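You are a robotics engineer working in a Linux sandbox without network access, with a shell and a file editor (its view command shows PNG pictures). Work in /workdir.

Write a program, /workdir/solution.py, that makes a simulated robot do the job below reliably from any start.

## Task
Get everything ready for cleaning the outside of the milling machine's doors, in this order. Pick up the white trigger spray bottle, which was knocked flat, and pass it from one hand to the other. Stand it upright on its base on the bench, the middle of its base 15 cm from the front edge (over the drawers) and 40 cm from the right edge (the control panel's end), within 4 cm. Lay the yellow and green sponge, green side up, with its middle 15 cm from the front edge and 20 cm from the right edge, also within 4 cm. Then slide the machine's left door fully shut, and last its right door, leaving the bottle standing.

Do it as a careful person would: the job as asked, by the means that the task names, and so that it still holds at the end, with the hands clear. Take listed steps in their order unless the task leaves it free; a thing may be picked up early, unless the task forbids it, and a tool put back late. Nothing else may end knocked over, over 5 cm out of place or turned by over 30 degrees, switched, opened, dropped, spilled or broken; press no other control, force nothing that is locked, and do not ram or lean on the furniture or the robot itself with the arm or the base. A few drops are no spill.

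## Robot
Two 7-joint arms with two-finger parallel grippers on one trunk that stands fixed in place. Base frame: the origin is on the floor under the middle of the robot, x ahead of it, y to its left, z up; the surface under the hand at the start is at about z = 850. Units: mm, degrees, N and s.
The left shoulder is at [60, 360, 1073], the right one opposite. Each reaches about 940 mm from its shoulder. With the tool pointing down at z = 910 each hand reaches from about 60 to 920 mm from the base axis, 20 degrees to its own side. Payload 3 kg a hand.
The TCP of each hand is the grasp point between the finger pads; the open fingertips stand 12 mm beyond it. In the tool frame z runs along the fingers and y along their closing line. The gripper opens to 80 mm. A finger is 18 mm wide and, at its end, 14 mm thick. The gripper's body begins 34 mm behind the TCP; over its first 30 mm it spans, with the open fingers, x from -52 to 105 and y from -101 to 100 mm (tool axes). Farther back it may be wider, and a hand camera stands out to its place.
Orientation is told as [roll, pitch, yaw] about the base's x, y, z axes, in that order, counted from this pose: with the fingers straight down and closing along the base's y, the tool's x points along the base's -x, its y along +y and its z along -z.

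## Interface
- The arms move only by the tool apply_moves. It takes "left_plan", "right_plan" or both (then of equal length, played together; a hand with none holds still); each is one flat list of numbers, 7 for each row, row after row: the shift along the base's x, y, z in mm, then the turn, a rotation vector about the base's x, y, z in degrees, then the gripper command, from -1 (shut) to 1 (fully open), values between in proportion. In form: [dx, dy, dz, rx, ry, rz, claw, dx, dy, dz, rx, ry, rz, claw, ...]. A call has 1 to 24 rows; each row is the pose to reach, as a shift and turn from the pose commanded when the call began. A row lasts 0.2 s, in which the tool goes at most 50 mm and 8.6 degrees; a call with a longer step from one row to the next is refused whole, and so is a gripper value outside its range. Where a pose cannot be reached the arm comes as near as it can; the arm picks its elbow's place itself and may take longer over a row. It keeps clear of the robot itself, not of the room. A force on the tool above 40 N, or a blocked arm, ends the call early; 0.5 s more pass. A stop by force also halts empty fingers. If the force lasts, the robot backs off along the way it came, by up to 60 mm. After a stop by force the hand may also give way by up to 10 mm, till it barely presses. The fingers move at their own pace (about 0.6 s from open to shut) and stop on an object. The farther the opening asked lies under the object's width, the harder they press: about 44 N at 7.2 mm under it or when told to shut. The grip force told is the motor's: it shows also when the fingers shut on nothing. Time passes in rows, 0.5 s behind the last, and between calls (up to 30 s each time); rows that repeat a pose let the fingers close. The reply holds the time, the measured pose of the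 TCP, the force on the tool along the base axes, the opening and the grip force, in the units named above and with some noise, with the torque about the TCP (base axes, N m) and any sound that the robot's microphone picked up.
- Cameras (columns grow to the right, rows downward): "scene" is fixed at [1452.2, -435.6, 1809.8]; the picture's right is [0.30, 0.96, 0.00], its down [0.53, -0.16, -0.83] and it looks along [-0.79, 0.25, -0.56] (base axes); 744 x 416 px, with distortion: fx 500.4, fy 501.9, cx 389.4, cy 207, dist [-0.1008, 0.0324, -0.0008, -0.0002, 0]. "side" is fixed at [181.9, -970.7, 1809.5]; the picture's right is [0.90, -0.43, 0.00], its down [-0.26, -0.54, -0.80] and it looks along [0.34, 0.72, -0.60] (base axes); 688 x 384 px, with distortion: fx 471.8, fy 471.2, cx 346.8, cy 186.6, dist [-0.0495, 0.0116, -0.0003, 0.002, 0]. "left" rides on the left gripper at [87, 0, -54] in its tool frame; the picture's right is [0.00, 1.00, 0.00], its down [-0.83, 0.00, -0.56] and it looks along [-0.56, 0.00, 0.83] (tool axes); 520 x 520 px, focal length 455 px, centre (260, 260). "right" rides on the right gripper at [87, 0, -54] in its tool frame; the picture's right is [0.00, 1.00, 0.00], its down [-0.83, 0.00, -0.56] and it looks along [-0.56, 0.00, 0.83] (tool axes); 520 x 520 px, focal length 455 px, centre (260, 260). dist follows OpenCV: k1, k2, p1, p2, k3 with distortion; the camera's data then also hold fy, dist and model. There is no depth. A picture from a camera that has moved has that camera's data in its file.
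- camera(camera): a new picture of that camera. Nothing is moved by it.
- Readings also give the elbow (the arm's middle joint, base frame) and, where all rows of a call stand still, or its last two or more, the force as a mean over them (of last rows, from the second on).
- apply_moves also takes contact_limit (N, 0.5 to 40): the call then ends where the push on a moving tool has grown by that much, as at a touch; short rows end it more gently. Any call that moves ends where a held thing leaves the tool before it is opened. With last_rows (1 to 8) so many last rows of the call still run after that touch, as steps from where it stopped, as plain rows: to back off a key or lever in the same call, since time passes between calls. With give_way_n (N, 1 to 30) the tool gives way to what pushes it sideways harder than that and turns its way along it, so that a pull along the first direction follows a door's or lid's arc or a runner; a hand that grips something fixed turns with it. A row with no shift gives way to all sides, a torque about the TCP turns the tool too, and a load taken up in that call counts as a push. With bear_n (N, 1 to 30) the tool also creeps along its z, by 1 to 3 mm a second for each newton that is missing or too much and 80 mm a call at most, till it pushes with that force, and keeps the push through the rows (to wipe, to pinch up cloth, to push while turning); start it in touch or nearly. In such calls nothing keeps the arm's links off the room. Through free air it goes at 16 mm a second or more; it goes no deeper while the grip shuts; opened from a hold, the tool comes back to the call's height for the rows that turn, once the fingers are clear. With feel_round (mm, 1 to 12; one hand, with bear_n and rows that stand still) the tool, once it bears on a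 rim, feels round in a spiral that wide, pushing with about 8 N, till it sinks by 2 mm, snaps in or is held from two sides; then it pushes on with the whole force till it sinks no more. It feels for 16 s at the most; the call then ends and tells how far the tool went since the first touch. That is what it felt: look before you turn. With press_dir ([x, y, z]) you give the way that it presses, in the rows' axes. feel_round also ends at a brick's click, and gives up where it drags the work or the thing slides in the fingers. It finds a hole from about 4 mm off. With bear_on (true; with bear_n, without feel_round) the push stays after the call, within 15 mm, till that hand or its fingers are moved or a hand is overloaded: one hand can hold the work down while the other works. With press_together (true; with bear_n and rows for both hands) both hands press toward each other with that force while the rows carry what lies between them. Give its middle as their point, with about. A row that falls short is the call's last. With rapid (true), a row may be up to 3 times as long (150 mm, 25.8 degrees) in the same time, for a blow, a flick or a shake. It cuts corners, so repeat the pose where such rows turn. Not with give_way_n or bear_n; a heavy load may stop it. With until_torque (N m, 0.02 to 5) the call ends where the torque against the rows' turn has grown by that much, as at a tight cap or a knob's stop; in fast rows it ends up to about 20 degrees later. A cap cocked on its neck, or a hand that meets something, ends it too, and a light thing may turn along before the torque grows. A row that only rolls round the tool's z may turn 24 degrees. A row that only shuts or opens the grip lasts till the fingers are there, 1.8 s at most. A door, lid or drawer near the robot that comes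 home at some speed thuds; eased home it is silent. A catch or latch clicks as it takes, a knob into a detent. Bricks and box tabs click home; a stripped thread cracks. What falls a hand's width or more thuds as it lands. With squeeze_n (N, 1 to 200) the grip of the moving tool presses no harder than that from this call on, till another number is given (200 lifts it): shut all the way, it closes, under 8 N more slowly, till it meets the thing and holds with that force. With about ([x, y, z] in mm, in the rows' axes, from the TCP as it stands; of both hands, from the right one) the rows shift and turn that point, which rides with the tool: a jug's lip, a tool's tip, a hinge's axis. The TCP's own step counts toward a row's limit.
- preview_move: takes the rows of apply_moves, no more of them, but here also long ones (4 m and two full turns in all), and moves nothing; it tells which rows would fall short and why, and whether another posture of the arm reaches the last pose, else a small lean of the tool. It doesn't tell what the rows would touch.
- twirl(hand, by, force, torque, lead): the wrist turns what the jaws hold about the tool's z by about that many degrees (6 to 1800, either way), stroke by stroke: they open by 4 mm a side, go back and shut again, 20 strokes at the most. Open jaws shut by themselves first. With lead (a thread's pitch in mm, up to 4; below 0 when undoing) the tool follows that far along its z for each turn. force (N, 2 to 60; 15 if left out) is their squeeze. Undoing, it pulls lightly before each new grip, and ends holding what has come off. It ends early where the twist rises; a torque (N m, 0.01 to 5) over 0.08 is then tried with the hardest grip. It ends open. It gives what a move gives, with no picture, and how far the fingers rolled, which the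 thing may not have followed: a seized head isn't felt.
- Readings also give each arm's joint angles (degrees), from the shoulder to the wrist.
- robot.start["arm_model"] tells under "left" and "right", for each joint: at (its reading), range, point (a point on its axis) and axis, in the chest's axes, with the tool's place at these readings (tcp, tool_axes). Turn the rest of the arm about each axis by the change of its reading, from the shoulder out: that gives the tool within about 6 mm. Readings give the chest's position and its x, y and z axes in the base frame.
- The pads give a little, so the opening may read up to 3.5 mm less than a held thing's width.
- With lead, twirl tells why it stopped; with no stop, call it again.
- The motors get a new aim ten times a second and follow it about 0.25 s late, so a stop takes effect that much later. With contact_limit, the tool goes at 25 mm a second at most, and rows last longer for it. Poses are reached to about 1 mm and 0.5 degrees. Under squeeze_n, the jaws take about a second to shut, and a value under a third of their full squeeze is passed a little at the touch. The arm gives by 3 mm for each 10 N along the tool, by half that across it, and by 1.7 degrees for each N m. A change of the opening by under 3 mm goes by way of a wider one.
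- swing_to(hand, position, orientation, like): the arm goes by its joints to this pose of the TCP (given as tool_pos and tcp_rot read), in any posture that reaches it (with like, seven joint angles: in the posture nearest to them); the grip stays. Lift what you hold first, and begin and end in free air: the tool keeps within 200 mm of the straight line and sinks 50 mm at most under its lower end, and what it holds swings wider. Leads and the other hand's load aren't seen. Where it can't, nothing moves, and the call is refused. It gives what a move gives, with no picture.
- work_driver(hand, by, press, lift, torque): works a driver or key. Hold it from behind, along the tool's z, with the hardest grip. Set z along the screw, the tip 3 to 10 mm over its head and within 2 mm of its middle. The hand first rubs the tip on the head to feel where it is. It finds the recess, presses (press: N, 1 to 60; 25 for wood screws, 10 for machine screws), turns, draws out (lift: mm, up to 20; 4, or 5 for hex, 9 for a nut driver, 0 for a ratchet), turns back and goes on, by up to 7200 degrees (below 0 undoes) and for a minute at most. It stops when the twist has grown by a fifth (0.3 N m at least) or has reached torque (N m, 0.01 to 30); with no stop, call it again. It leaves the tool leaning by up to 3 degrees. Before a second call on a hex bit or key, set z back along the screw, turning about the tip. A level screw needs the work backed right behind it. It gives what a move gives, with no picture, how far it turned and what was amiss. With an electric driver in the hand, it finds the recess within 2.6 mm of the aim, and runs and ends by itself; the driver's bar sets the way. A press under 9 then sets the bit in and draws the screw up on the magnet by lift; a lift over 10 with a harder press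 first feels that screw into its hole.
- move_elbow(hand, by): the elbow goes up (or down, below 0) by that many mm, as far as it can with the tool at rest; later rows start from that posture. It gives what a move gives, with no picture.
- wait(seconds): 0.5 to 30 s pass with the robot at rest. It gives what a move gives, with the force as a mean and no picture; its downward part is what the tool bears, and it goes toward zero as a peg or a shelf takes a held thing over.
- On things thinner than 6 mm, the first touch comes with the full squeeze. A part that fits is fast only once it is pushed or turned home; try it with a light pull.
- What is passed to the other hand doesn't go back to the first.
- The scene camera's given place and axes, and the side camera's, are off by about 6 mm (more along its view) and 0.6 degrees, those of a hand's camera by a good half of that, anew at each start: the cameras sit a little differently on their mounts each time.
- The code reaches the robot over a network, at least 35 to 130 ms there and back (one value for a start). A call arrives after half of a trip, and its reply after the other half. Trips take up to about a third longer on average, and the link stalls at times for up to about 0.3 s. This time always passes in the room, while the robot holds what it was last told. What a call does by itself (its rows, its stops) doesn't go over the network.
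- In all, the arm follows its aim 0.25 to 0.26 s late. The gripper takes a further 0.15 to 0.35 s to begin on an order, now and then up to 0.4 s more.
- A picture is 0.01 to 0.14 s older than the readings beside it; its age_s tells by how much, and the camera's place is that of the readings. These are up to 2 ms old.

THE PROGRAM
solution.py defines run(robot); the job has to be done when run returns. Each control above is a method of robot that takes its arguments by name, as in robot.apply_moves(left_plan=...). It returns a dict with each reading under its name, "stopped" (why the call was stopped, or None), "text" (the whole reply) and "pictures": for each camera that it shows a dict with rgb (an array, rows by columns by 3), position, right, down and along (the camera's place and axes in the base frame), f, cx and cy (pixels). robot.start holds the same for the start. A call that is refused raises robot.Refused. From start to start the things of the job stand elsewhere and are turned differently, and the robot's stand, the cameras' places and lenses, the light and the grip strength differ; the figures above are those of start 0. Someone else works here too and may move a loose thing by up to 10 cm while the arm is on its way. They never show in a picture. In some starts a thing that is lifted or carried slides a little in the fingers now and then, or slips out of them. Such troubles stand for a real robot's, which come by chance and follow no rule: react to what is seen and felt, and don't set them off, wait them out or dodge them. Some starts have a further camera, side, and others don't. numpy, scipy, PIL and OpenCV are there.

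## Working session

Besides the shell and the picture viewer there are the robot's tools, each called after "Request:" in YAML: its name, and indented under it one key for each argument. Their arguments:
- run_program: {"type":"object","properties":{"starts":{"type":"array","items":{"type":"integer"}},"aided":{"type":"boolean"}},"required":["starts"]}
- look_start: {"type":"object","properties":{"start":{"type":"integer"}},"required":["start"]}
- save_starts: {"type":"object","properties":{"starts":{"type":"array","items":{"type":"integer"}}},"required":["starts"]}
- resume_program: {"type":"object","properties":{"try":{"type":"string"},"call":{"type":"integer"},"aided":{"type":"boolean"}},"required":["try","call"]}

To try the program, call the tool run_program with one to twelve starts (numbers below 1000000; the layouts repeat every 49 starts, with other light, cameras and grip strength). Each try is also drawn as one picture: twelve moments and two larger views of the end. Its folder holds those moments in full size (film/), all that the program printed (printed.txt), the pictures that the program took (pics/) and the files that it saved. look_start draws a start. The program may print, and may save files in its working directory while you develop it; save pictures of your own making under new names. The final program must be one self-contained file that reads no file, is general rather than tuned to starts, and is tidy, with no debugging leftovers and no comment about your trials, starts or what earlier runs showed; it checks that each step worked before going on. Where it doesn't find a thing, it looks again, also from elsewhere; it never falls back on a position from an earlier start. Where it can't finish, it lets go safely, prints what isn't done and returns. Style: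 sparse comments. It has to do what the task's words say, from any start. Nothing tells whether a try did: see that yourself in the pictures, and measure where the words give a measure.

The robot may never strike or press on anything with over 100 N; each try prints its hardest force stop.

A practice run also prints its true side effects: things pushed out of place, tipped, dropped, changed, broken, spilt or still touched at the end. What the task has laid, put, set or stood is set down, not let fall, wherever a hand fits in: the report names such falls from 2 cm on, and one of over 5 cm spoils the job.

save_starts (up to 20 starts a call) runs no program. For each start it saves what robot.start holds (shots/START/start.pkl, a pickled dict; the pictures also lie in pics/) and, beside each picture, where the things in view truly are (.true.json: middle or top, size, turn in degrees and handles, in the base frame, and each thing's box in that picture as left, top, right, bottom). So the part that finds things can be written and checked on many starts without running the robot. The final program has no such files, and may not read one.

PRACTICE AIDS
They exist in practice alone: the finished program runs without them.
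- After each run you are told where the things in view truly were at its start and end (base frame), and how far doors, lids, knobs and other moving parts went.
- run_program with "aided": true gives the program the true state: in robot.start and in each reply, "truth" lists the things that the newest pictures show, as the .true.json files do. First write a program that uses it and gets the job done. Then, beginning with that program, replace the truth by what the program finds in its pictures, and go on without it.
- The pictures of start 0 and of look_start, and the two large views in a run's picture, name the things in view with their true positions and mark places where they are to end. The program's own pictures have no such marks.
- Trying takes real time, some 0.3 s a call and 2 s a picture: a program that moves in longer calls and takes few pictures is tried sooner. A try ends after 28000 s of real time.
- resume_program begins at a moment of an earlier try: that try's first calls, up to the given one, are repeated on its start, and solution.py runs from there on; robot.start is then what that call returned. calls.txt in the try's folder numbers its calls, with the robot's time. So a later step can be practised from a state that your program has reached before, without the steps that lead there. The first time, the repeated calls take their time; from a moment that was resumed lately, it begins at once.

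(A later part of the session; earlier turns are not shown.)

Request:
run_program:
  starts: [1001,2013,3027,4049,5058,6071,7083,8096,9110,10124,11139,12151]

```text
start 1001: the program ran to its end; ended at 394 s after 247 calls; force stops 0; side effects: none; picture: runs/030_start1001/film.png
truly, at the start (base frame, mm): spray bottle middle [413.0, 361.0, 877.0], turned -51.0 degrees; loading bench top [535.0, 125.0, 850.0], turned -90.0 degrees; sponge middle [388.0, 122.0, 866.0]; left sliding door middle [969.0, 541.0, 1372.0], slid to 353.0 (shut 0.0, open 353.0); right sliding door middle [969.0, -576.0, 1372.0], slid to 353.0 (shut 0.0, open 353.0)
truly, at the end (base frame, mm): spray bottle middle [370.0, -99.0, 985.0], turned 1.0 degrees; loading bench top [535.0, 125.0, 850.0], turned -90.0 degrees; sponge middle [375.0, -299.0, 866.0]; left sliding door middle [969.0, 188.0, 1372.0], slid to -0.0 (shut 0.0, open 353.0); right sliding door middle [969.0, -223.0, 1372.0], slid to 0.0 (shut 0.0, open 353.0); left chuck jaw middle [618.0, 398.0, 911.0], slid to 7.9 (shut 0.0, open 10.0)
truly, parts that move: left sliding door slides from 0 (shut) to 353 (open) mm: 353 at the start, -0 to 353 on the way, -0 at the end; right sliding door slides from 0 (shut) to 353 (open) mm: 353 at the start, 0 to 353 on the way, 0 at the end; chuck lever turns from 0 (shut) to 100 (open) degrees: 90.2 at the start, 90.2 to 90.2 on the way, 90.2 at the end; right chuck jaw slides from 0 (shut) to 10 (open) mm: 7.9 at the start, 7.9 to 7.9 on the way, 7.9 at the end; rear chuck jaw slides from 0 (shut) to 10 (open) mm: 7.9 at the start, 7.9 to 7.9 on the way, 7.9 at the end; left chuck jaw slides from 0 (shut) to 10 (open) mm: 7.9 at the start, 7.9 to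 7.9 on the way, 7.9 at the end; spray bottle trigger turns from 0 (shut) to 20 (open) degrees: -0 at the start, -0 to -0 on the way, -0 at the end; air valve lever turns from 0 (shut) to 90 (open) degrees: 90 at the start, 90 to 90 on the way, 90 at the end

start 2013: the program ran to its end; ended at 406 s after 244 calls; force stops 0; side effects: none; picture: runs/030_start2013/film.png
truly, at the start (base frame, mm): spray bottle middle [413.0, 311.0, 877.0], turned -51.0 degrees; loading bench top [535.0, 75.0, 850.0], turned -90.0 degrees; sponge middle [481.0, -22.0, 866.0]; left sliding door middle [969.0, 491.0, 1372.0], slid to 353.0 (shut 0.0, open 353.0); right sliding door middle [969.0, -626.0, 1372.0], slid to 353.0 (shut 0.0, open 353.0)
truly, at the end (base frame, mm): spray bottle middle [375.0, -149.0, 985.0], turned -1.0 degrees; loading bench top [535.0, 75.0, 850.0], turned -90.0 degrees; sponge middle [378.0, -350.0, 866.0]; left sliding door middle [969.0, 138.0, 1372.0], slid to -0.0 (shut 0.0, open 353.0); right sliding door middle [969.0, -273.0, 1372.0], slid to -0.0 (shut 0.0, open 353.0); spray bottle trigger middle [339.0, -148.0, 1075.0], turned to -0.0 degrees (shut 0.0, open 20.0); scrap tin middle [560.0, 610.0, 880.0], turned -90.0 degrees
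truly, parts that move: left sliding door slides from 0 (shut) to 353 (open) mm: 353 at the start, -0 to 353 on the way, -0 at the end; right sliding door slides from 0 (shut) to 353 (open) mm: 353 at the start, -0 to 353 on the way, -0 at the end; chuck lever turns from 0 (shut) to 100 (open) degrees: 90.2 at the start, 90.2 to 90.2 on the way, 90.2 at the end; right chuck jaw slides from 0 (shut) to 10 (open) mm: 7.9 at the start, 7.9 to 7.9 on the way, 7.9 at the end; left chuck jaw slides from 0 (shut) to 10 (open) mm: 7.9 at the start, 7.9 to 7.9 on the way, 7.9 at the end; rear chuck jaw slides from 0 (shut) to 10 (open) mm: 7.9 at the start, 7.9 to 7.9 on the way, 7.9 at the end; spray bottle trigger turns from 0 (shut) to 20 (open) degrees: -0 at the start, -0 to -0 on the way, -0 at the end; air valve lever turns from 0 (shut) to 90 (open) degrees: 90 at the start, 90 to 90 on the way, 90 at the end

start 3027: the program ran to its end; ended at 412 s after 247 calls; force stops 0; side effects: none; picture: runs/030_start3027/film.png
truly, at the start (base frame, mm): spray bottle middle [413.0, 411.0, 877.0], turned -51.0 degrees; loading bench top [535.0, 175.0, 850.0], turned -90.0 degrees; sponge middle [588.0, 87.0, 866.0]; left sliding door middle [969.0, 591.0, 1372.0], slid to 353.0 (shut 0.0, open 353.0); right sliding door middle [969.0, -526.0, 1372.0], slid to 353.0 (shut 0.0, open 353.0)
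truly, at the end (base frame, mm): spray bottle middle [370.0, -47.0, 985.0], turned 0.0 degrees; loading bench top [535.0, 175.0, 850.0], turned -90.0 degrees; sponge middle [377.0, -246.0, 866.0]; left sliding door middle [969.0, 238.0, 1372.0], slid to 0.0 (shut 0.0, open 353.0); right sliding door middle [969.0, -173.0, 1372.0], slid to -0.0 (shut 0.0, open 353.0); left chuck jaw middle [618.0, 448.0, 911.0], slid to 7.9 (shut 0.0, open 10.0); chuck lever middle [539.0, 351.0, 896.0], turned to 90.2 degrees (shut 0.0, open 100.0); round aluminium slug middle [640.0, 410.0, 917.0], turned -87.0 degrees
truly, parts that move: left sliding door slides from 0 (shut) to 353 (open) mm: 353 at the start, 0 to 353 on the way, 0 at the end; right sliding door slides from 0 (shut) to 353 (open) mm: 353 at the start, -0 to 353 on the way, -0 at the end; chuck lever turns from 0 (shut) to 100 (open) degrees: 90.2 at the start, 90.2 to 90.2 on the way, 90.2 at the end; right chuck jaw slides from 0 (shut) to 10 (open) mm: 7.9 at the start, 7.9 to 7.9 on the way, 7.9 at the end; rear chuck jaw slides from 0 (shut) to 10 (open) mm: 7.9 at the start, 7.9 to 7.9 on the way, 7.9 at the end; left chuck jaw slides from 0 (shut) to 10 (open) mm: 7.9 at the start, 7.9 to 7.9 on the way, 7.9 at the end; spray bottle trigger turns from 0 (shut) to 20 (open) degrees: -0 at the start, -0 to -0 on the way, -0 at the end; vise switch turns from 0 (shut) to 90 (open) degrees: 0 at the start, 0 to 0 on the way, 0 at the end

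start 4049: the program ran to its end; ended at 392 s after 249 calls; force stops 0; side effects: none; picture: runs/030_start4049/film.png
truly, at the start (base frame, mm): spray bottle middle [413.0, 361.0, 877.0], turned -51.0 degrees; loading bench top [535.0, 125.0, 850.0], turned -90.0 degrees; sponge middle [486.0, 35.0, 866.0]; left sliding door middle [969.0, 541.0, 1372.0], slid to 353.0 (shut 0.0, open 353.0); right sliding door middle [969.0, -577.0, 1372.0], slid to 353.0 (shut 0.0, open 353.0)
truly, at the end (base frame, mm): spray bottle middle [367.0, -99.0, 985.0], turned 1.0 degrees; loading bench top [535.0, 125.0, 850.0], turned -90.0 degrees; sponge middle [374.0, -299.0, 866.0]; left sliding door middle [969.0, 188.0, 1372.0], slid to -0.0 (shut 0.0, open 353.0); right sliding door middle [969.0, -224.0, 1372.0], slid to 0.0 (shut 0.0, open 353.0); left chuck jaw middle [618.0, 398.0, 911.0], slid to 7.9 (shut 0.0, open 10.0)
truly, parts that move: left sliding door slides from 0 (shut) to 353 (open) mm: 353 at the start, -0 to 353 on the way, -0 at the end; right sliding door slides from 0 (shut) to 353 (open) mm: 353 at the start, 0 to 353 on the way, 0 at the end; chuck lever turns from 0 (shut) to 100 (open) degrees: 90.2 at the start, 90.2 to 90.2 on the way, 90.2 at the end; right chuck jaw slides from 0 (shut) to 10 (open) mm: 7.9 at the start, 7.9 to 7.9 on the way, 7.9 at the end; rear chuck jaw slides from 0 (shut) to 10 (open) mm: 7.9 at the start, 7.9 to 7.9 on the way, 7.9 at the end; left chuck jaw slides from 0 (shut) to 10 (open) mm: 7.9 at the start, 7.9 to 7.9 on the way, 7.9 at the end; spray bottle trigger turns from 0 (shut) to 20 (open) degrees: -0 at the start, -0 to -0 on the way, -0 at the end; air valve lever turns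 from 0 (shut) to 90 (open) degrees: 90 at the start, 90 to 90 on the way, 90 at the end

start 5058: the program ran to its end; ended at 402 s after 236 calls; force stops 0; side effects: none; picture: runs/030_start5058/film.png
truly, at the start (base frame, mm): spray bottle middle [463.0, 311.0, 877.0], turned -51.0 degrees; loading bench top [585.0, 75.0, 850.0], turned -90.0 degrees; sponge middle [502.0, 26.0, 866.0]; left sliding door middle [1019.0, 491.0, 1372.0], slid to 353.0 (shut 0.0, open 353.0); right sliding door middle [1019.0, -627.0, 1372.0], slid to 353.0 (shut 0.0, open 353.0)
truly, at the end (base frame, mm): spray bottle middle [423.0, -148.0, 985.0], turned 0.0 degrees; loading bench top [585.0, 75.0, 850.0], turned -90.0 degrees; sponge middle [426.0, -347.0, 866.0]; left sliding door middle [1019.0, 138.0, 1372.0], slid to -0.0 (shut 0.0, open 353.0); right sliding door middle [1019.0, -274.0, 1372.0], slid to -0.0 (shut 0.0, open 353.0); spray bottle trigger middle [386.0, -148.0, 1075.0], turned to -0.0 degrees (shut 0.0, open 20.0)
truly, parts that move: left sliding door slides from 0 (shut) to 353 (open) mm: 353 at the start, -0 to 353 on the way, -0 at the end; right sliding door slides from 0 (shut) to 353 (open) mm: 353 at the start, -0 to 353 on the way, -0 at the end; chuck lever turns from 0 (shut) to 100 (open) degrees: 90.2 at the start, 90.2 to 90.2 on the way, 90.2 at the end; right chuck jaw slides from 0 (shut) to 10 (open) mm: 7.9 at the start, 7.9 to 7.9 on the way, 7.9 at the end; left chuck jaw slides from 0 (shut) to 10 (open) mm: 7.9 at the start, 7.9 to 7.9 on the way, 7.9 at the end; rear chuck jaw slides from 0 (shut) to 10 (open) mm: 7.9 at the start, 7.9 to 7.9 on the way, 7.9 at the end; spray bottle trigger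 turns from 0 (shut) to 20 (open) degrees: -0 at the start, -0 to -0 on the way, -0 at the end; air valve lever turns from 0 (shut) to 90 (open) degrees: 90 at the start, 90 to 90 on the way, 90 at the end

start 6071: the program ran to its end; ended at 398 s after 245 calls; force stops 0; side effects: none; picture: runs/030_start6071/film.png
truly, at the start (base frame, mm): spray bottle middle [413.0, 411.0, 877.0], turned -51.0 degrees; loading bench top [535.0, 175.0, 850.0], turned -90.0 degrees; sponge middle [491.0, 47.0, 866.0]; left sliding door middle [969.0, 591.0, 1372.0], slid to 353.0 (shut 0.0, open 353.0); right sliding door middle [969.0, -527.0, 1372.0], slid to 353.0 (shut 0.0, open 353.0)
truly, at the end (base frame, mm): spray bottle middle [375.0, -50.0, 985.0], turned 0.0 degrees; loading bench top [535.0, 175.0, 850.0], turned -90.0 degrees; sponge middle [375.0, -250.0, 866.0]; left sliding door middle [969.0, 238.0, 1372.0], slid to 0.0 (shut 0.0, open 353.0); right sliding door middle [969.0, -174.0, 1372.0], slid to -0.0 (shut 0.0, open 353.0); left chuck jaw middle [618.0, 448.0, 911.0], slid to 7.9 (shut 0.0, open 10.0); chuck lever middle [539.0, 351.0, 896.0], turned to 90.2 degrees (shut 0.0, open 100.0); round aluminium slug middle [640.0, 410.0, 917.0], turned -87.0 degrees
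truly, parts that move: left sliding door slides from 0 (shut) to 353 (open) mm: 353 at the start, -0 to 353 on the way, 0 at the end; right sliding door slides from 0 (shut) to 353 (open) mm: 353 at the start, -0 to 353 on the way, -0 at the end; chuck lever turns from 0 (shut) to 100 (open) degrees: 90.2 at the start, 90.2 to 90.2 on the way, 90.2 at the end; right chuck jaw slides from 0 (shut) to 10 (open) mm: 7.9 at the start, 7.9 to 7.9 on the way, 7.9 at the end; rear chuck jaw slides from 0 (shut) to 10 (open) mm: 7.9 at the start, 7.9 to 7.9 on the way, 7.9 at the end; left chuck jaw slides from 0 (shut) to 10 (open) mm: 7.9 at the start, 7.9 to 7.9 on the way, 7.9 at the end; spray bottle trigger turns from 0 (shut) to 20 (open) degrees: -0 at the start, -0 to -0 on the way, -0 at the end; vise switch turns from 0 (shut) to 90 (open) degrees: 0 at the start, 0 to 0 on the way, 0 at the end

start 7083: the program ran to its end; ended at 397 s after 248 calls; force stops 0; side effects: none; picture: runs/030_start7083/film.png
truly, at the start (base frame, mm): spray bottle middle [413.0, 311.0, 877.0], turned -51.0 degrees; loading bench top [535.0, 75.0, 850.0], turned -90.0 degrees; sponge middle [602.0, -21.0, 866.0]; left sliding door middle [969.0, 491.0, 1372.0], slid to 353.0 (shut 0.0, open 353.0); right sliding door middle [969.0, -627.0, 1372.0], slid to 353.0 (shut 0.0, open 353.0); right chuck jaw middle [618.0, 271.0, 911.0], slid to 7.9 (shut 0.0, open 10.0); chuck lever middle [539.0, 251.0, 896.0], turned to 90.2 degrees (shut 0.0, open 100.0)
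truly, at the end (base frame, mm): spray bottle middle [371.0, -147.0, 985.0], turned 0.0 degrees; loading bench top [535.0, 75.0, 850.0], turned -90.0 degrees; sponge middle [377.0, -347.0, 866.0]; left sliding door middle [969.0, 138.0, 1372.0], slid to 0.0 (shut 0.0, open 353.0); right sliding door middle [969.0, -274.0, 1372.0], slid to 0.0 (shut 0.0, open 353.0); scrap tin middle [560.0, 610.0, 880.0], turned -90.0 degrees
truly, parts that move: left sliding door slides from 0 (shut) to 353 (open) mm: 353 at the start, 0 to 353 on the way, 0 at the end; right sliding door slides from 0 (shut) to 353 (open) mm: 353 at the start, 0 to 353 on the way, 0 at the end; right chuck jaw slides from 0 (shut) to 10 (open) mm: 7.9 at the start, 7.9 to 7.9 on the way, 7.9 at the end; chuck lever turns from 0 (shut) to 100 (open) degrees: 90.2 at the start, 90.2 to 90.2 on the way, 90.2 at the end; left chuck jaw slides from 0 (shut) to 10 (open) mm: 7.9 at the start, 7.9 to 7.9 on the way, 7.9 at the end; rear chuck jaw slides from 0 (shut) to 10 (open) mm: 7.9 at the start, 7.9 to 7.9 on the way, 7.9 at the end; spray bottle trigger turns from 0 (shut) to 20 (open) degrees: -0 at the start, -0 to -0 on the way, -0 at the end; air valve lever turns from 0 (shut) to 90 (open) degrees: 90 at the start, 90 to 90 on the way, 90 at the end

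start 8096: the program ran to its end; ended at 386 s after 234 calls; force stops 0; side effects: none; picture: runs/030_start8096/film.png
truly, at the start (base frame, mm): spray bottle middle [463.0, 311.0, 877.0], turned -51.0 degrees; loading bench top [585.0, 75.0, 850.0], turned -90.0 degrees; sponge middle [502.0, 26.0, 866.0]; left sliding door middle [1019.0, 491.0, 1372.0], slid to 353.0 (shut 0.0, open 353.0); right sliding door middle [1019.0, -627.0, 1372.0], slid to 353.0 (shut 0.0, open 353.0)
truly, at the end (base frame, mm): spray bottle middle [428.0, -148.0, 985.0], turned 0.0 degrees; loading bench top [585.0, 75.0, 850.0], turned -90.0 degrees; sponge middle [425.0, -347.0, 866.0]; left sliding door middle [1019.0, 138.0, 1372.0], slid to -0.0 (shut 0.0, open 353.0); right sliding door middle [1019.0, -274.0, 1372.0], slid to -0.0 (shut 0.0, open 353.0); spray bottle trigger middle [391.0, -148.0, 1075.0], turned to -0.0 degrees (shut 0.0, open 20.0)
truly, parts that move: left sliding door slides from 0 (shut) to 353 (open) mm: 353 at the start, -0 to 353 on the way, -0 at the end; right sliding door slides from 0 (shut) to 353 (open) mm: 353 at the start, -0 to 353 on the way, -0 at the end; chuck lever turns from 0 (shut) to 100 (open) degrees: 90.2 at the start, 90.2 to 90.2 on the way, 90.2 at the end; right chuck jaw slides from 0 (shut) to 10 (open) mm: 7.9 at the start, 7.9 to 7.9 on the way, 7.9 at the end; left chuck jaw slides from 0 (shut) to 10 (open) mm: 7.9 at the start, 7.9 to 7.9 on the way, 7.9 at the end; rear chuck jaw slides from 0 (shut) to 10 (open) mm: 7.9 at the start, 7.9 to 7.9 on the way, 7.9 at the end; spray bottle trigger turns from 0 (shut) to 20 (open) degrees: -0 at the start, -0 to -0 on the way, -0 at the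 end; air valve lever turns from 0 (shut) to 90 (open) degrees: 90 at the start, 90 to 90 on the way, 90 at the end

start 9110: the program ran to its end; ended at 409 s after 243 calls; force stops 0; side effects: none; picture: runs/030_start9110/film.png
truly, at the start (base frame, mm): spray bottle middle [413.0, 311.0, 877.0], turned -51.0 degrees; loading bench top [535.0, 75.0, 850.0], turned -90.0 degrees; sponge middle [487.0, -26.0, 866.0]; left sliding door middle [969.0, 491.0, 1372.0], slid to 353.0 (shut 0.0, open 353.0); right sliding door middle [969.0, -626.0, 1372.0], slid to 353.0 (shut 0.0, open 353.0)
truly, at the end (base frame, mm): spray bottle middle [368.0, -147.0, 985.0], turned 0.0 degrees; loading bench top [535.0, 75.0, 850.0], turned -90.0 degrees; sponge middle [377.0, -345.0, 866.0]; left sliding door middle [969.0, 139.0, 1372.0], slid to 0.4 (shut 0.0, open 353.0); right sliding door middle [969.0, -273.0, 1372.0], slid to -0.0 (shut 0.0, open 353.0); spray bottle trigger middle [332.0, -146.0, 1075.0], turned to -0.0 degrees (shut 0.0, open 20.0); scrap tin middle [560.0, 610.0, 880.0], turned -90.0 degrees
truly, parts that move: left sliding door slides from 0 (shut) to 353 (open) mm: 353 at the start, 0 to 353 on the way, 0.4 at the end; right sliding door slides from 0 (shut) to 353 (open) mm: 353 at the start, -0 to 353 on the way, -0 at the end; chuck lever turns from 0 (shut) to 100 (open) degrees: 90.2 at the start, 90.2 to 90.2 on the way, 90.2 at the end; right chuck jaw slides from 0 (shut) to 10 (open) mm: 7.9 at the start, 7.9 to 7.9 on the way, 7.9 at the end; left chuck jaw slides from 0 (shut) to 10 (open) mm: 7.9 at the start, 7.9 to 7.9 on the way, 7.9 at the end; rear chuck jaw slides from 0 (shut) to 10 (open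) mm: 7.9 at the start, 7.9 to 7.9 on the way, 7.9 at the end; spray bottle trigger turns from 0 (shut) to 20 (open) degrees: -0 at the start, -0 to -0 on the way, -0 at the end; air valve lever turns from 0 (shut) to 90 (open) degrees: 90 at the start, 90 to 90 on the way, 90 at the end

start 10124: the program ran to its end; ended at 402 s after 254 calls; force stops 0; side effects: none; picture: runs/030_start10124/film.png
truly, at the start (base frame, mm): spray bottle middle [413.0, 361.0, 877.0], turned -51.0 degrees; loading bench top [535.0, 125.0, 850.0], turned -90.0 degrees; sponge middle [612.0, 40.0, 866.0]; left sliding door middle [969.0, 541.0, 1372.0], slid to 353.0 (shut 0.0, open 353.0); right sliding door middle [969.0, -577.0, 1372.0], slid to 353.0 (shut 0.0, open 353.0); vise switch middle [857.0, -565.0, 1190.0], turned to 0.0 degrees (shut 0.0, open 90.0)
truly, at the end (base frame, mm): spray bottle middle [370.0, -97.0, 985.0], turned 0.0 degrees; loading bench top [535.0, 125.0, 850.0], turned -90.0 degrees; sponge middle [374.0, -297.0, 866.0]; left sliding door middle [969.0, 188.0, 1372.0], slid to -0.0 (shut 0.0, open 353.0); right sliding door middle [969.0, -224.0, 1372.0], slid to -0.0 (shut 0.0, open 353.0); left chuck jaw middle [618.0, 398.0, 911.0], slid to 7.9 (shut 0.0, open 10.0)
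truly, parts that move: left sliding door slides from 0 (shut) to 353 (open) mm: 353 at the start, -0 to 353 on the way, -0 at the end; right sliding door slides from 0 (shut) to 353 (open) mm: 353 at the start, -0 to 353 on the way, -0 at the end; vise switch turns from 0 (shut) to 90 (open) degrees: 0 at the start, 0 to 0 on the way, 0 at the end; chuck lever turns from 0 (shut) to 100 (open) degrees: 90.2 at the start, 90.2 to 90.2 on the way, 90.2 at the end; right chuck jaw slides from 0 (shut) to 10 (open) mm: 7.9 at the start, 7.9 to 7.9 on the way, 7.9 at the end; rear chuck jaw slides from 0 (shut) to 10 (open) mm: 7.9 at the start, 7.9 to 7.9 on the way, 7.9 at the end; left chuck jaw slides from 0 (shut) to 10 (open) mm: 7.9 at the start, 7.9 to 7.9 on the way, 7.9 at the end; spray bottle trigger turns from 0 (shut) to 20 (open) degrees: -0 at the start, -0 to -0 on the way, -0 at the end

start 11139: the program ran to its end; ended at 399 s after 240 calls; force stops 0; side effects: none; picture: runs/030_start11139/film.png
truly, at the start (base frame, mm): spray bottle middle [463.0, 361.0, 877.0], turned -51.0 degrees; loading bench top [585.0, 125.0, 850.0], turned -90.0 degrees; sponge middle [437.0, 107.0, 866.0]; left sliding door middle [1019.0, 541.0, 1372.0], slid to 353.0 (shut 0.0, open 353.0); right sliding door middle [1019.0, -577.0, 1372.0], slid to 353.0 (shut 0.0, open 353.0)
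truly, at the end (base frame, mm): spray bottle middle [425.0, -98.0, 985.0], turned 0.0 degrees; loading bench top [585.0, 125.0, 850.0], turned -90.0 degrees; sponge middle [423.0, -297.0, 866.0]; left sliding door middle [1019.0, 188.0, 1372.0], slid to 0.0 (shut 0.0, open 353.0); right sliding door middle [1019.0, -224.0, 1372.0], slid to 0.0 (shut 0.0, open 353.0)
truly, parts that move: left sliding door slides from 0 (shut) to 353 (open) mm: 353 at the start, 0 to 353 on the way, 0 at the end; right sliding door slides from 0 (shut) to 353 (open) mm: 353 at the start, 0 to 353 on the way, 0 at the end; chuck lever turns from 0 (shut) to 100 (open) degrees: 90.2 at the start, 90.2 to 90.2 on the way, 90.2 at the end; right chuck jaw slides from 0 (shut) to 10 (open) mm: 7.9 at the start, 7.9 to 7.9 on the way, 7.9 at the end; left chuck jaw slides from 0 (shut) to 10 (open) mm: 7.9 at the start, 7.9 to 7.9 on the way, 7.9 at the end; rear chuck jaw slides from 0 (shut) to 10 (open) mm: 7.9 at the start, 7.9 to 7.9 on the way, 7.9 at the end; spray bottle trigger turns from 0 (shut) to 20 (open) degrees: -0 at the start, -0 to -0 on the way, -0 at the end; tool drawer slides from 0 (shut) to 380 (open) mm: 0 at the start, 0 to 0 on the way, 0 at the end

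start 12151: the program ran to its end; ended at 391 s after 236 calls; force stops 0; side effects: none; picture: runs/030_start12151/film.png
truly, at the start (base frame, mm): spray bottle middle [463.0, 411.0, 877.0], turned -51.0 degrees; loading bench top [585.0, 175.0, 850.0], turned -90.0 degrees; sponge middle [438.0, 75.0, 866.0]; left sliding door middle [1019.0, 591.0, 1372.0], slid to 353.0 (shut 0.0, open 353.0); right sliding door middle [1019.0, -527.0, 1372.0], slid to 353.0 (shut 0.0, open 353.0)
truly, at the end (base frame, mm): spray bottle middle [424.0, -46.0, 985.0], turned 0.0 degrees; loading bench top [585.0, 175.0, 850.0], turned -90.0 degrees; sponge middle [425.0, -246.0, 866.0]; left sliding door middle [1019.0, 238.0, 1372.0], slid to -0.0 (shut 0.0, open 353.0); right sliding door middle [1019.0, -174.0, 1372.0], slid to -0.0 (shut 0.0, open 353.0)
truly, parts that move: left sliding door slides from 0 (shut) to 353 (open) mm: 353 at the start, -0 to 353 on the way, -0 at the end; right sliding door slides from 0 (shut) to 353 (open) mm: 353 at the start, -0 to 353 on the way, -0 at the end; chuck lever turns from 0 (shut) to 100 (open) degrees: 90.2 at the start, 90.2 to 90.2 on the way, 90.2 at the end; right chuck jaw slides from 0 (shut) to 10 (open) mm: 7.9 at the start, 7.9 to 7.9 on the way, 7.9 at the end; left chuck jaw slides from 0 (shut) to 10 (open) mm: 7.9 at the start, 7.9 to 7.9 on the way, 7.9 at the end; spray bottle trigger turns from 0 (shut) to 20 (open) degrees: -0 at the start, -0 to -0 on the way, -0 at the end; rear chuck jaw slides from 0 (shut) to 10 (open) mm: 7.9 at the start, 7.9 to 7.9 on the way, 7.9 at the end; vise switch turns from 0 (shut) to 90 (open) degrees: 0 at the start, 0 to 0 on the way,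 0 at the end
```

```bash
cd /workdir; md5sum solution.py; md5sum runs/030_*/solution.py | cut -c1-32 | sort | uniq -c; for d in runs/030_*; do echo "${d#runs/} printed=$(wc -c <$d/printed.txt) cameras=$(grep -c camera $d/calls.txt) waits=$(grep -c wait $d/calls.txt)"; done; ls runs/030_start9110/film; python3 - <<'E'
import math
# bench top centre, bottle end, sponge end
rows={1001:((535,125),(370,-99),(375,-299)),2013:((535,75),(375,-149),(378,-350)),3027:((535,175),(370,-47),(377,-246)),4049:((535,125),(367,-99),(374,-299)),
5058:((585,75),(423,-148),(426,-347)),6071:((535,175),(375,-50),(375,-250)),7083:((535,75),(371,-147),(377,-347)),8096:((585,75),(428,-148),(425,-347)),
9110:((535,75),(368,-147),(377,-345)),10124:((535,125),(370,-97),(374,-297)),11139:((585,125),(425,-98),(423,-297)),12151:((585,175),(424,-46),(425,-246))}
for k,(t,b,s) in rows.items(): print(k, round(math.dist(b,(t[0]-160,t[1]-225)),1), round(math.dist(s,(t[0]-160,t[1]-425)),1), end=' | ')
E
```

```text
27505886e6aad1e7fca9d940ed04ddc8  solution.py
     12 27505886e6aad1e7fca9d940ed04ddc8
030_start1001 printed=0 cameras=41 waits=1
030_start10124 printed=0 cameras=43 waits=1
030_start11139 printed=0 cameras=41 waits=1
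030_start12151 printed=0 cameras=41 waits=1
030_start2013 printed=0 cameras=41 waits=1
030_start3027 printed=0 cameras=41 waits=1
030_start4049 printed=0 cameras=41 waits=1
030_start5058 printed=0 cameras=41 waits=1
030_start6071 printed=0 cameras=41 waits=1
030_start7083 printed=0 cameras=43 waits=1
030_start8096 printed=0 cameras=41 waits=1
030_start9110 printed=0 cameras=41 waits=1
00_0s.png
01_32s.png
02_50s.png
03_80s.png
04_98s.png
05_128s.png
06_151s.png
07_189s.png
08_225s.png
09_286s.png
10_335s.png
11_409s.png
1001 5.1 1.0 | 2013 1.0 3.0 | 3027 5.8 4.5 | 4049 8.1 1.4 | 5058 2.8 3.2 | 6071 0.0 0.0 | 7083 5.0 3.6 | 8096 3.6 3.0 | 9110 7.6 5.4 | 10124 5.8 3.2 | 11139 2.0 3.6 | 12151 4.1 4.0 | 
```

View /workdir/runs/030_start9110/film.png

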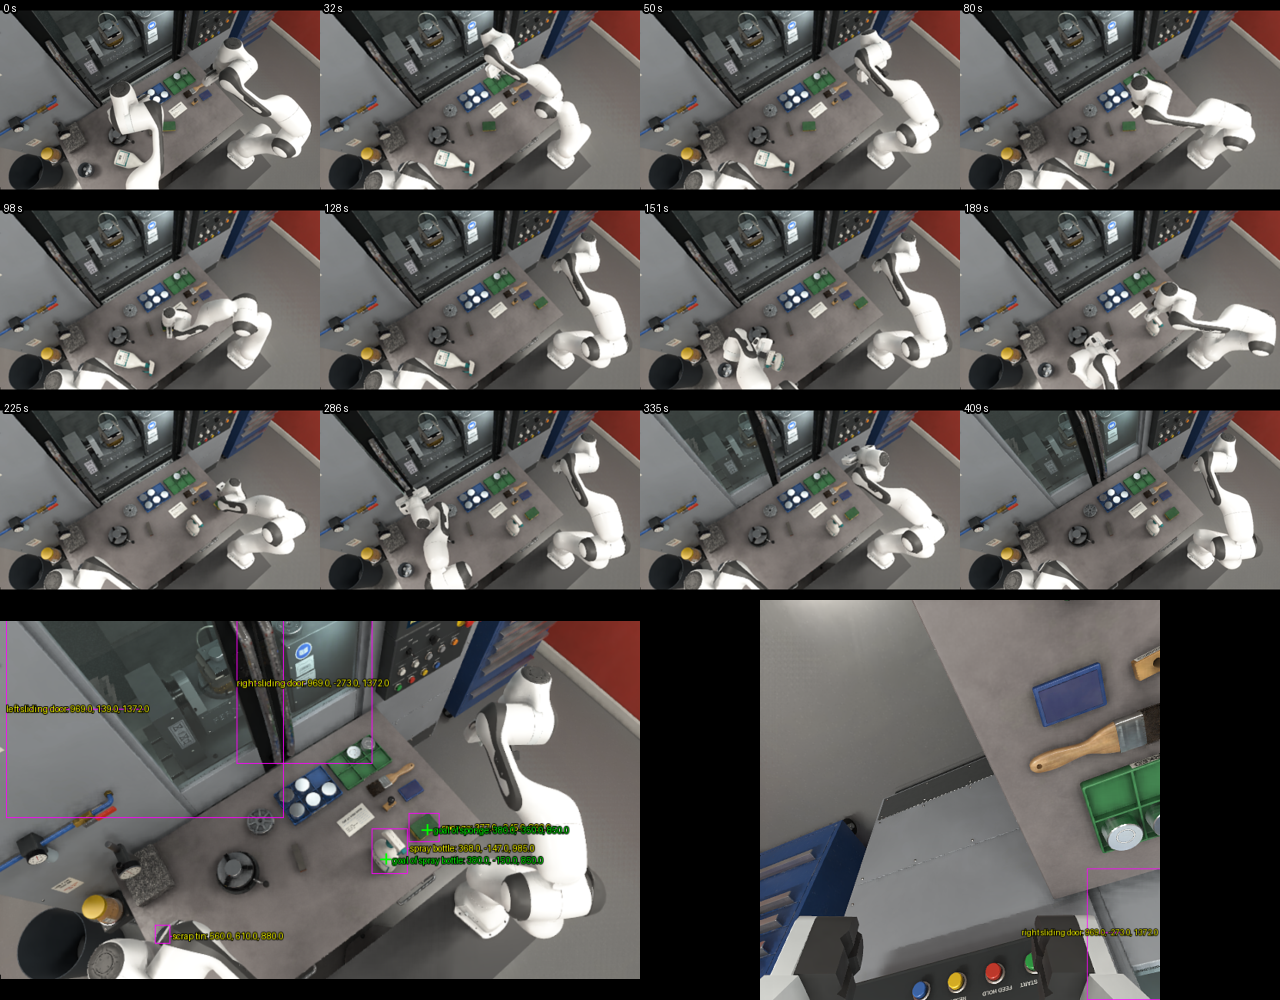

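```bash
cd /workdir; python3 - <<'E'
import math,re
rows={1001:((535,125),(370,-99),(375,-299)),2013:((535,75),(375,-149),(378,-350)),3027:((535,175),(370,-47),(377,-246)),4049:((535,125),(367,-99),(374,-299)),
5058:((585,75),(423,-148),(426,-347)),6071:((535,175),(375,-50),(375,-250)),7083:((535,75),(371,-147),(377,-347)),8096:((585,75),(428,-148),(425,-347)),
9110:((535,75),(368,-147),(377,-345)),10124:((535,125),(370,-97),(374,-297)),11139:((585,125),(425,-98),(423,-297)),12151:((585,175),(424,-46),(425,-246))}
print('bottle max',max(math.dist(b,(t[0]-155,t[1]-225)) for t,b,s in rows.values()),'sponge max',max(math.dist(s,(t[0]-155,t[1]-425)) for t,b,s in rows.values()))
E
for s in 1001 7083 10124; do echo -n "$s: "; ls runs/030_start$s/pics | grep png | sed -E 's/.*_([a-z])[a-z]*\.png/\1/' | tr -d '\n'; echo; grep camera runs/030_start$s/calls.txt | sed -n '14,24p' | awk '{printf "%s@%s ",$1,$2}'; echo; done
```

```text
bottle max 13.038404810405298 sponge max 7.615773105863909
1001: lrsslrllllrrrrrrrllrrrrrlrrrrrrrrllllrrrrrrrr
46@59.3 51@64.1 54@71.7 57@75.3 60@81.0 74@111.5 77@115.1 82@126.8 101@156.8 116@185.5 121@190.6 
7083: lrsslrllllrrrrrrrllrrrrrrrlrrrrrrrrllllrrrrrrrr
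46@58.6 51@63.3 55@75.0 58@78.6 61@83.2 64@86.7 67@91.4 81@120.2 84@123.7 90@138.9 109@168.6 
10124: lrsslrllllrrrrrrrllrrrrrrrlrrrrrrrrllllrrrrrrrr
46@57.4 51@62.2 54@70.1 57@73.7 60@78.6 63@82.2 66@86.7 80@116.6 83@120.2 88@132.4 107@164.6 
```

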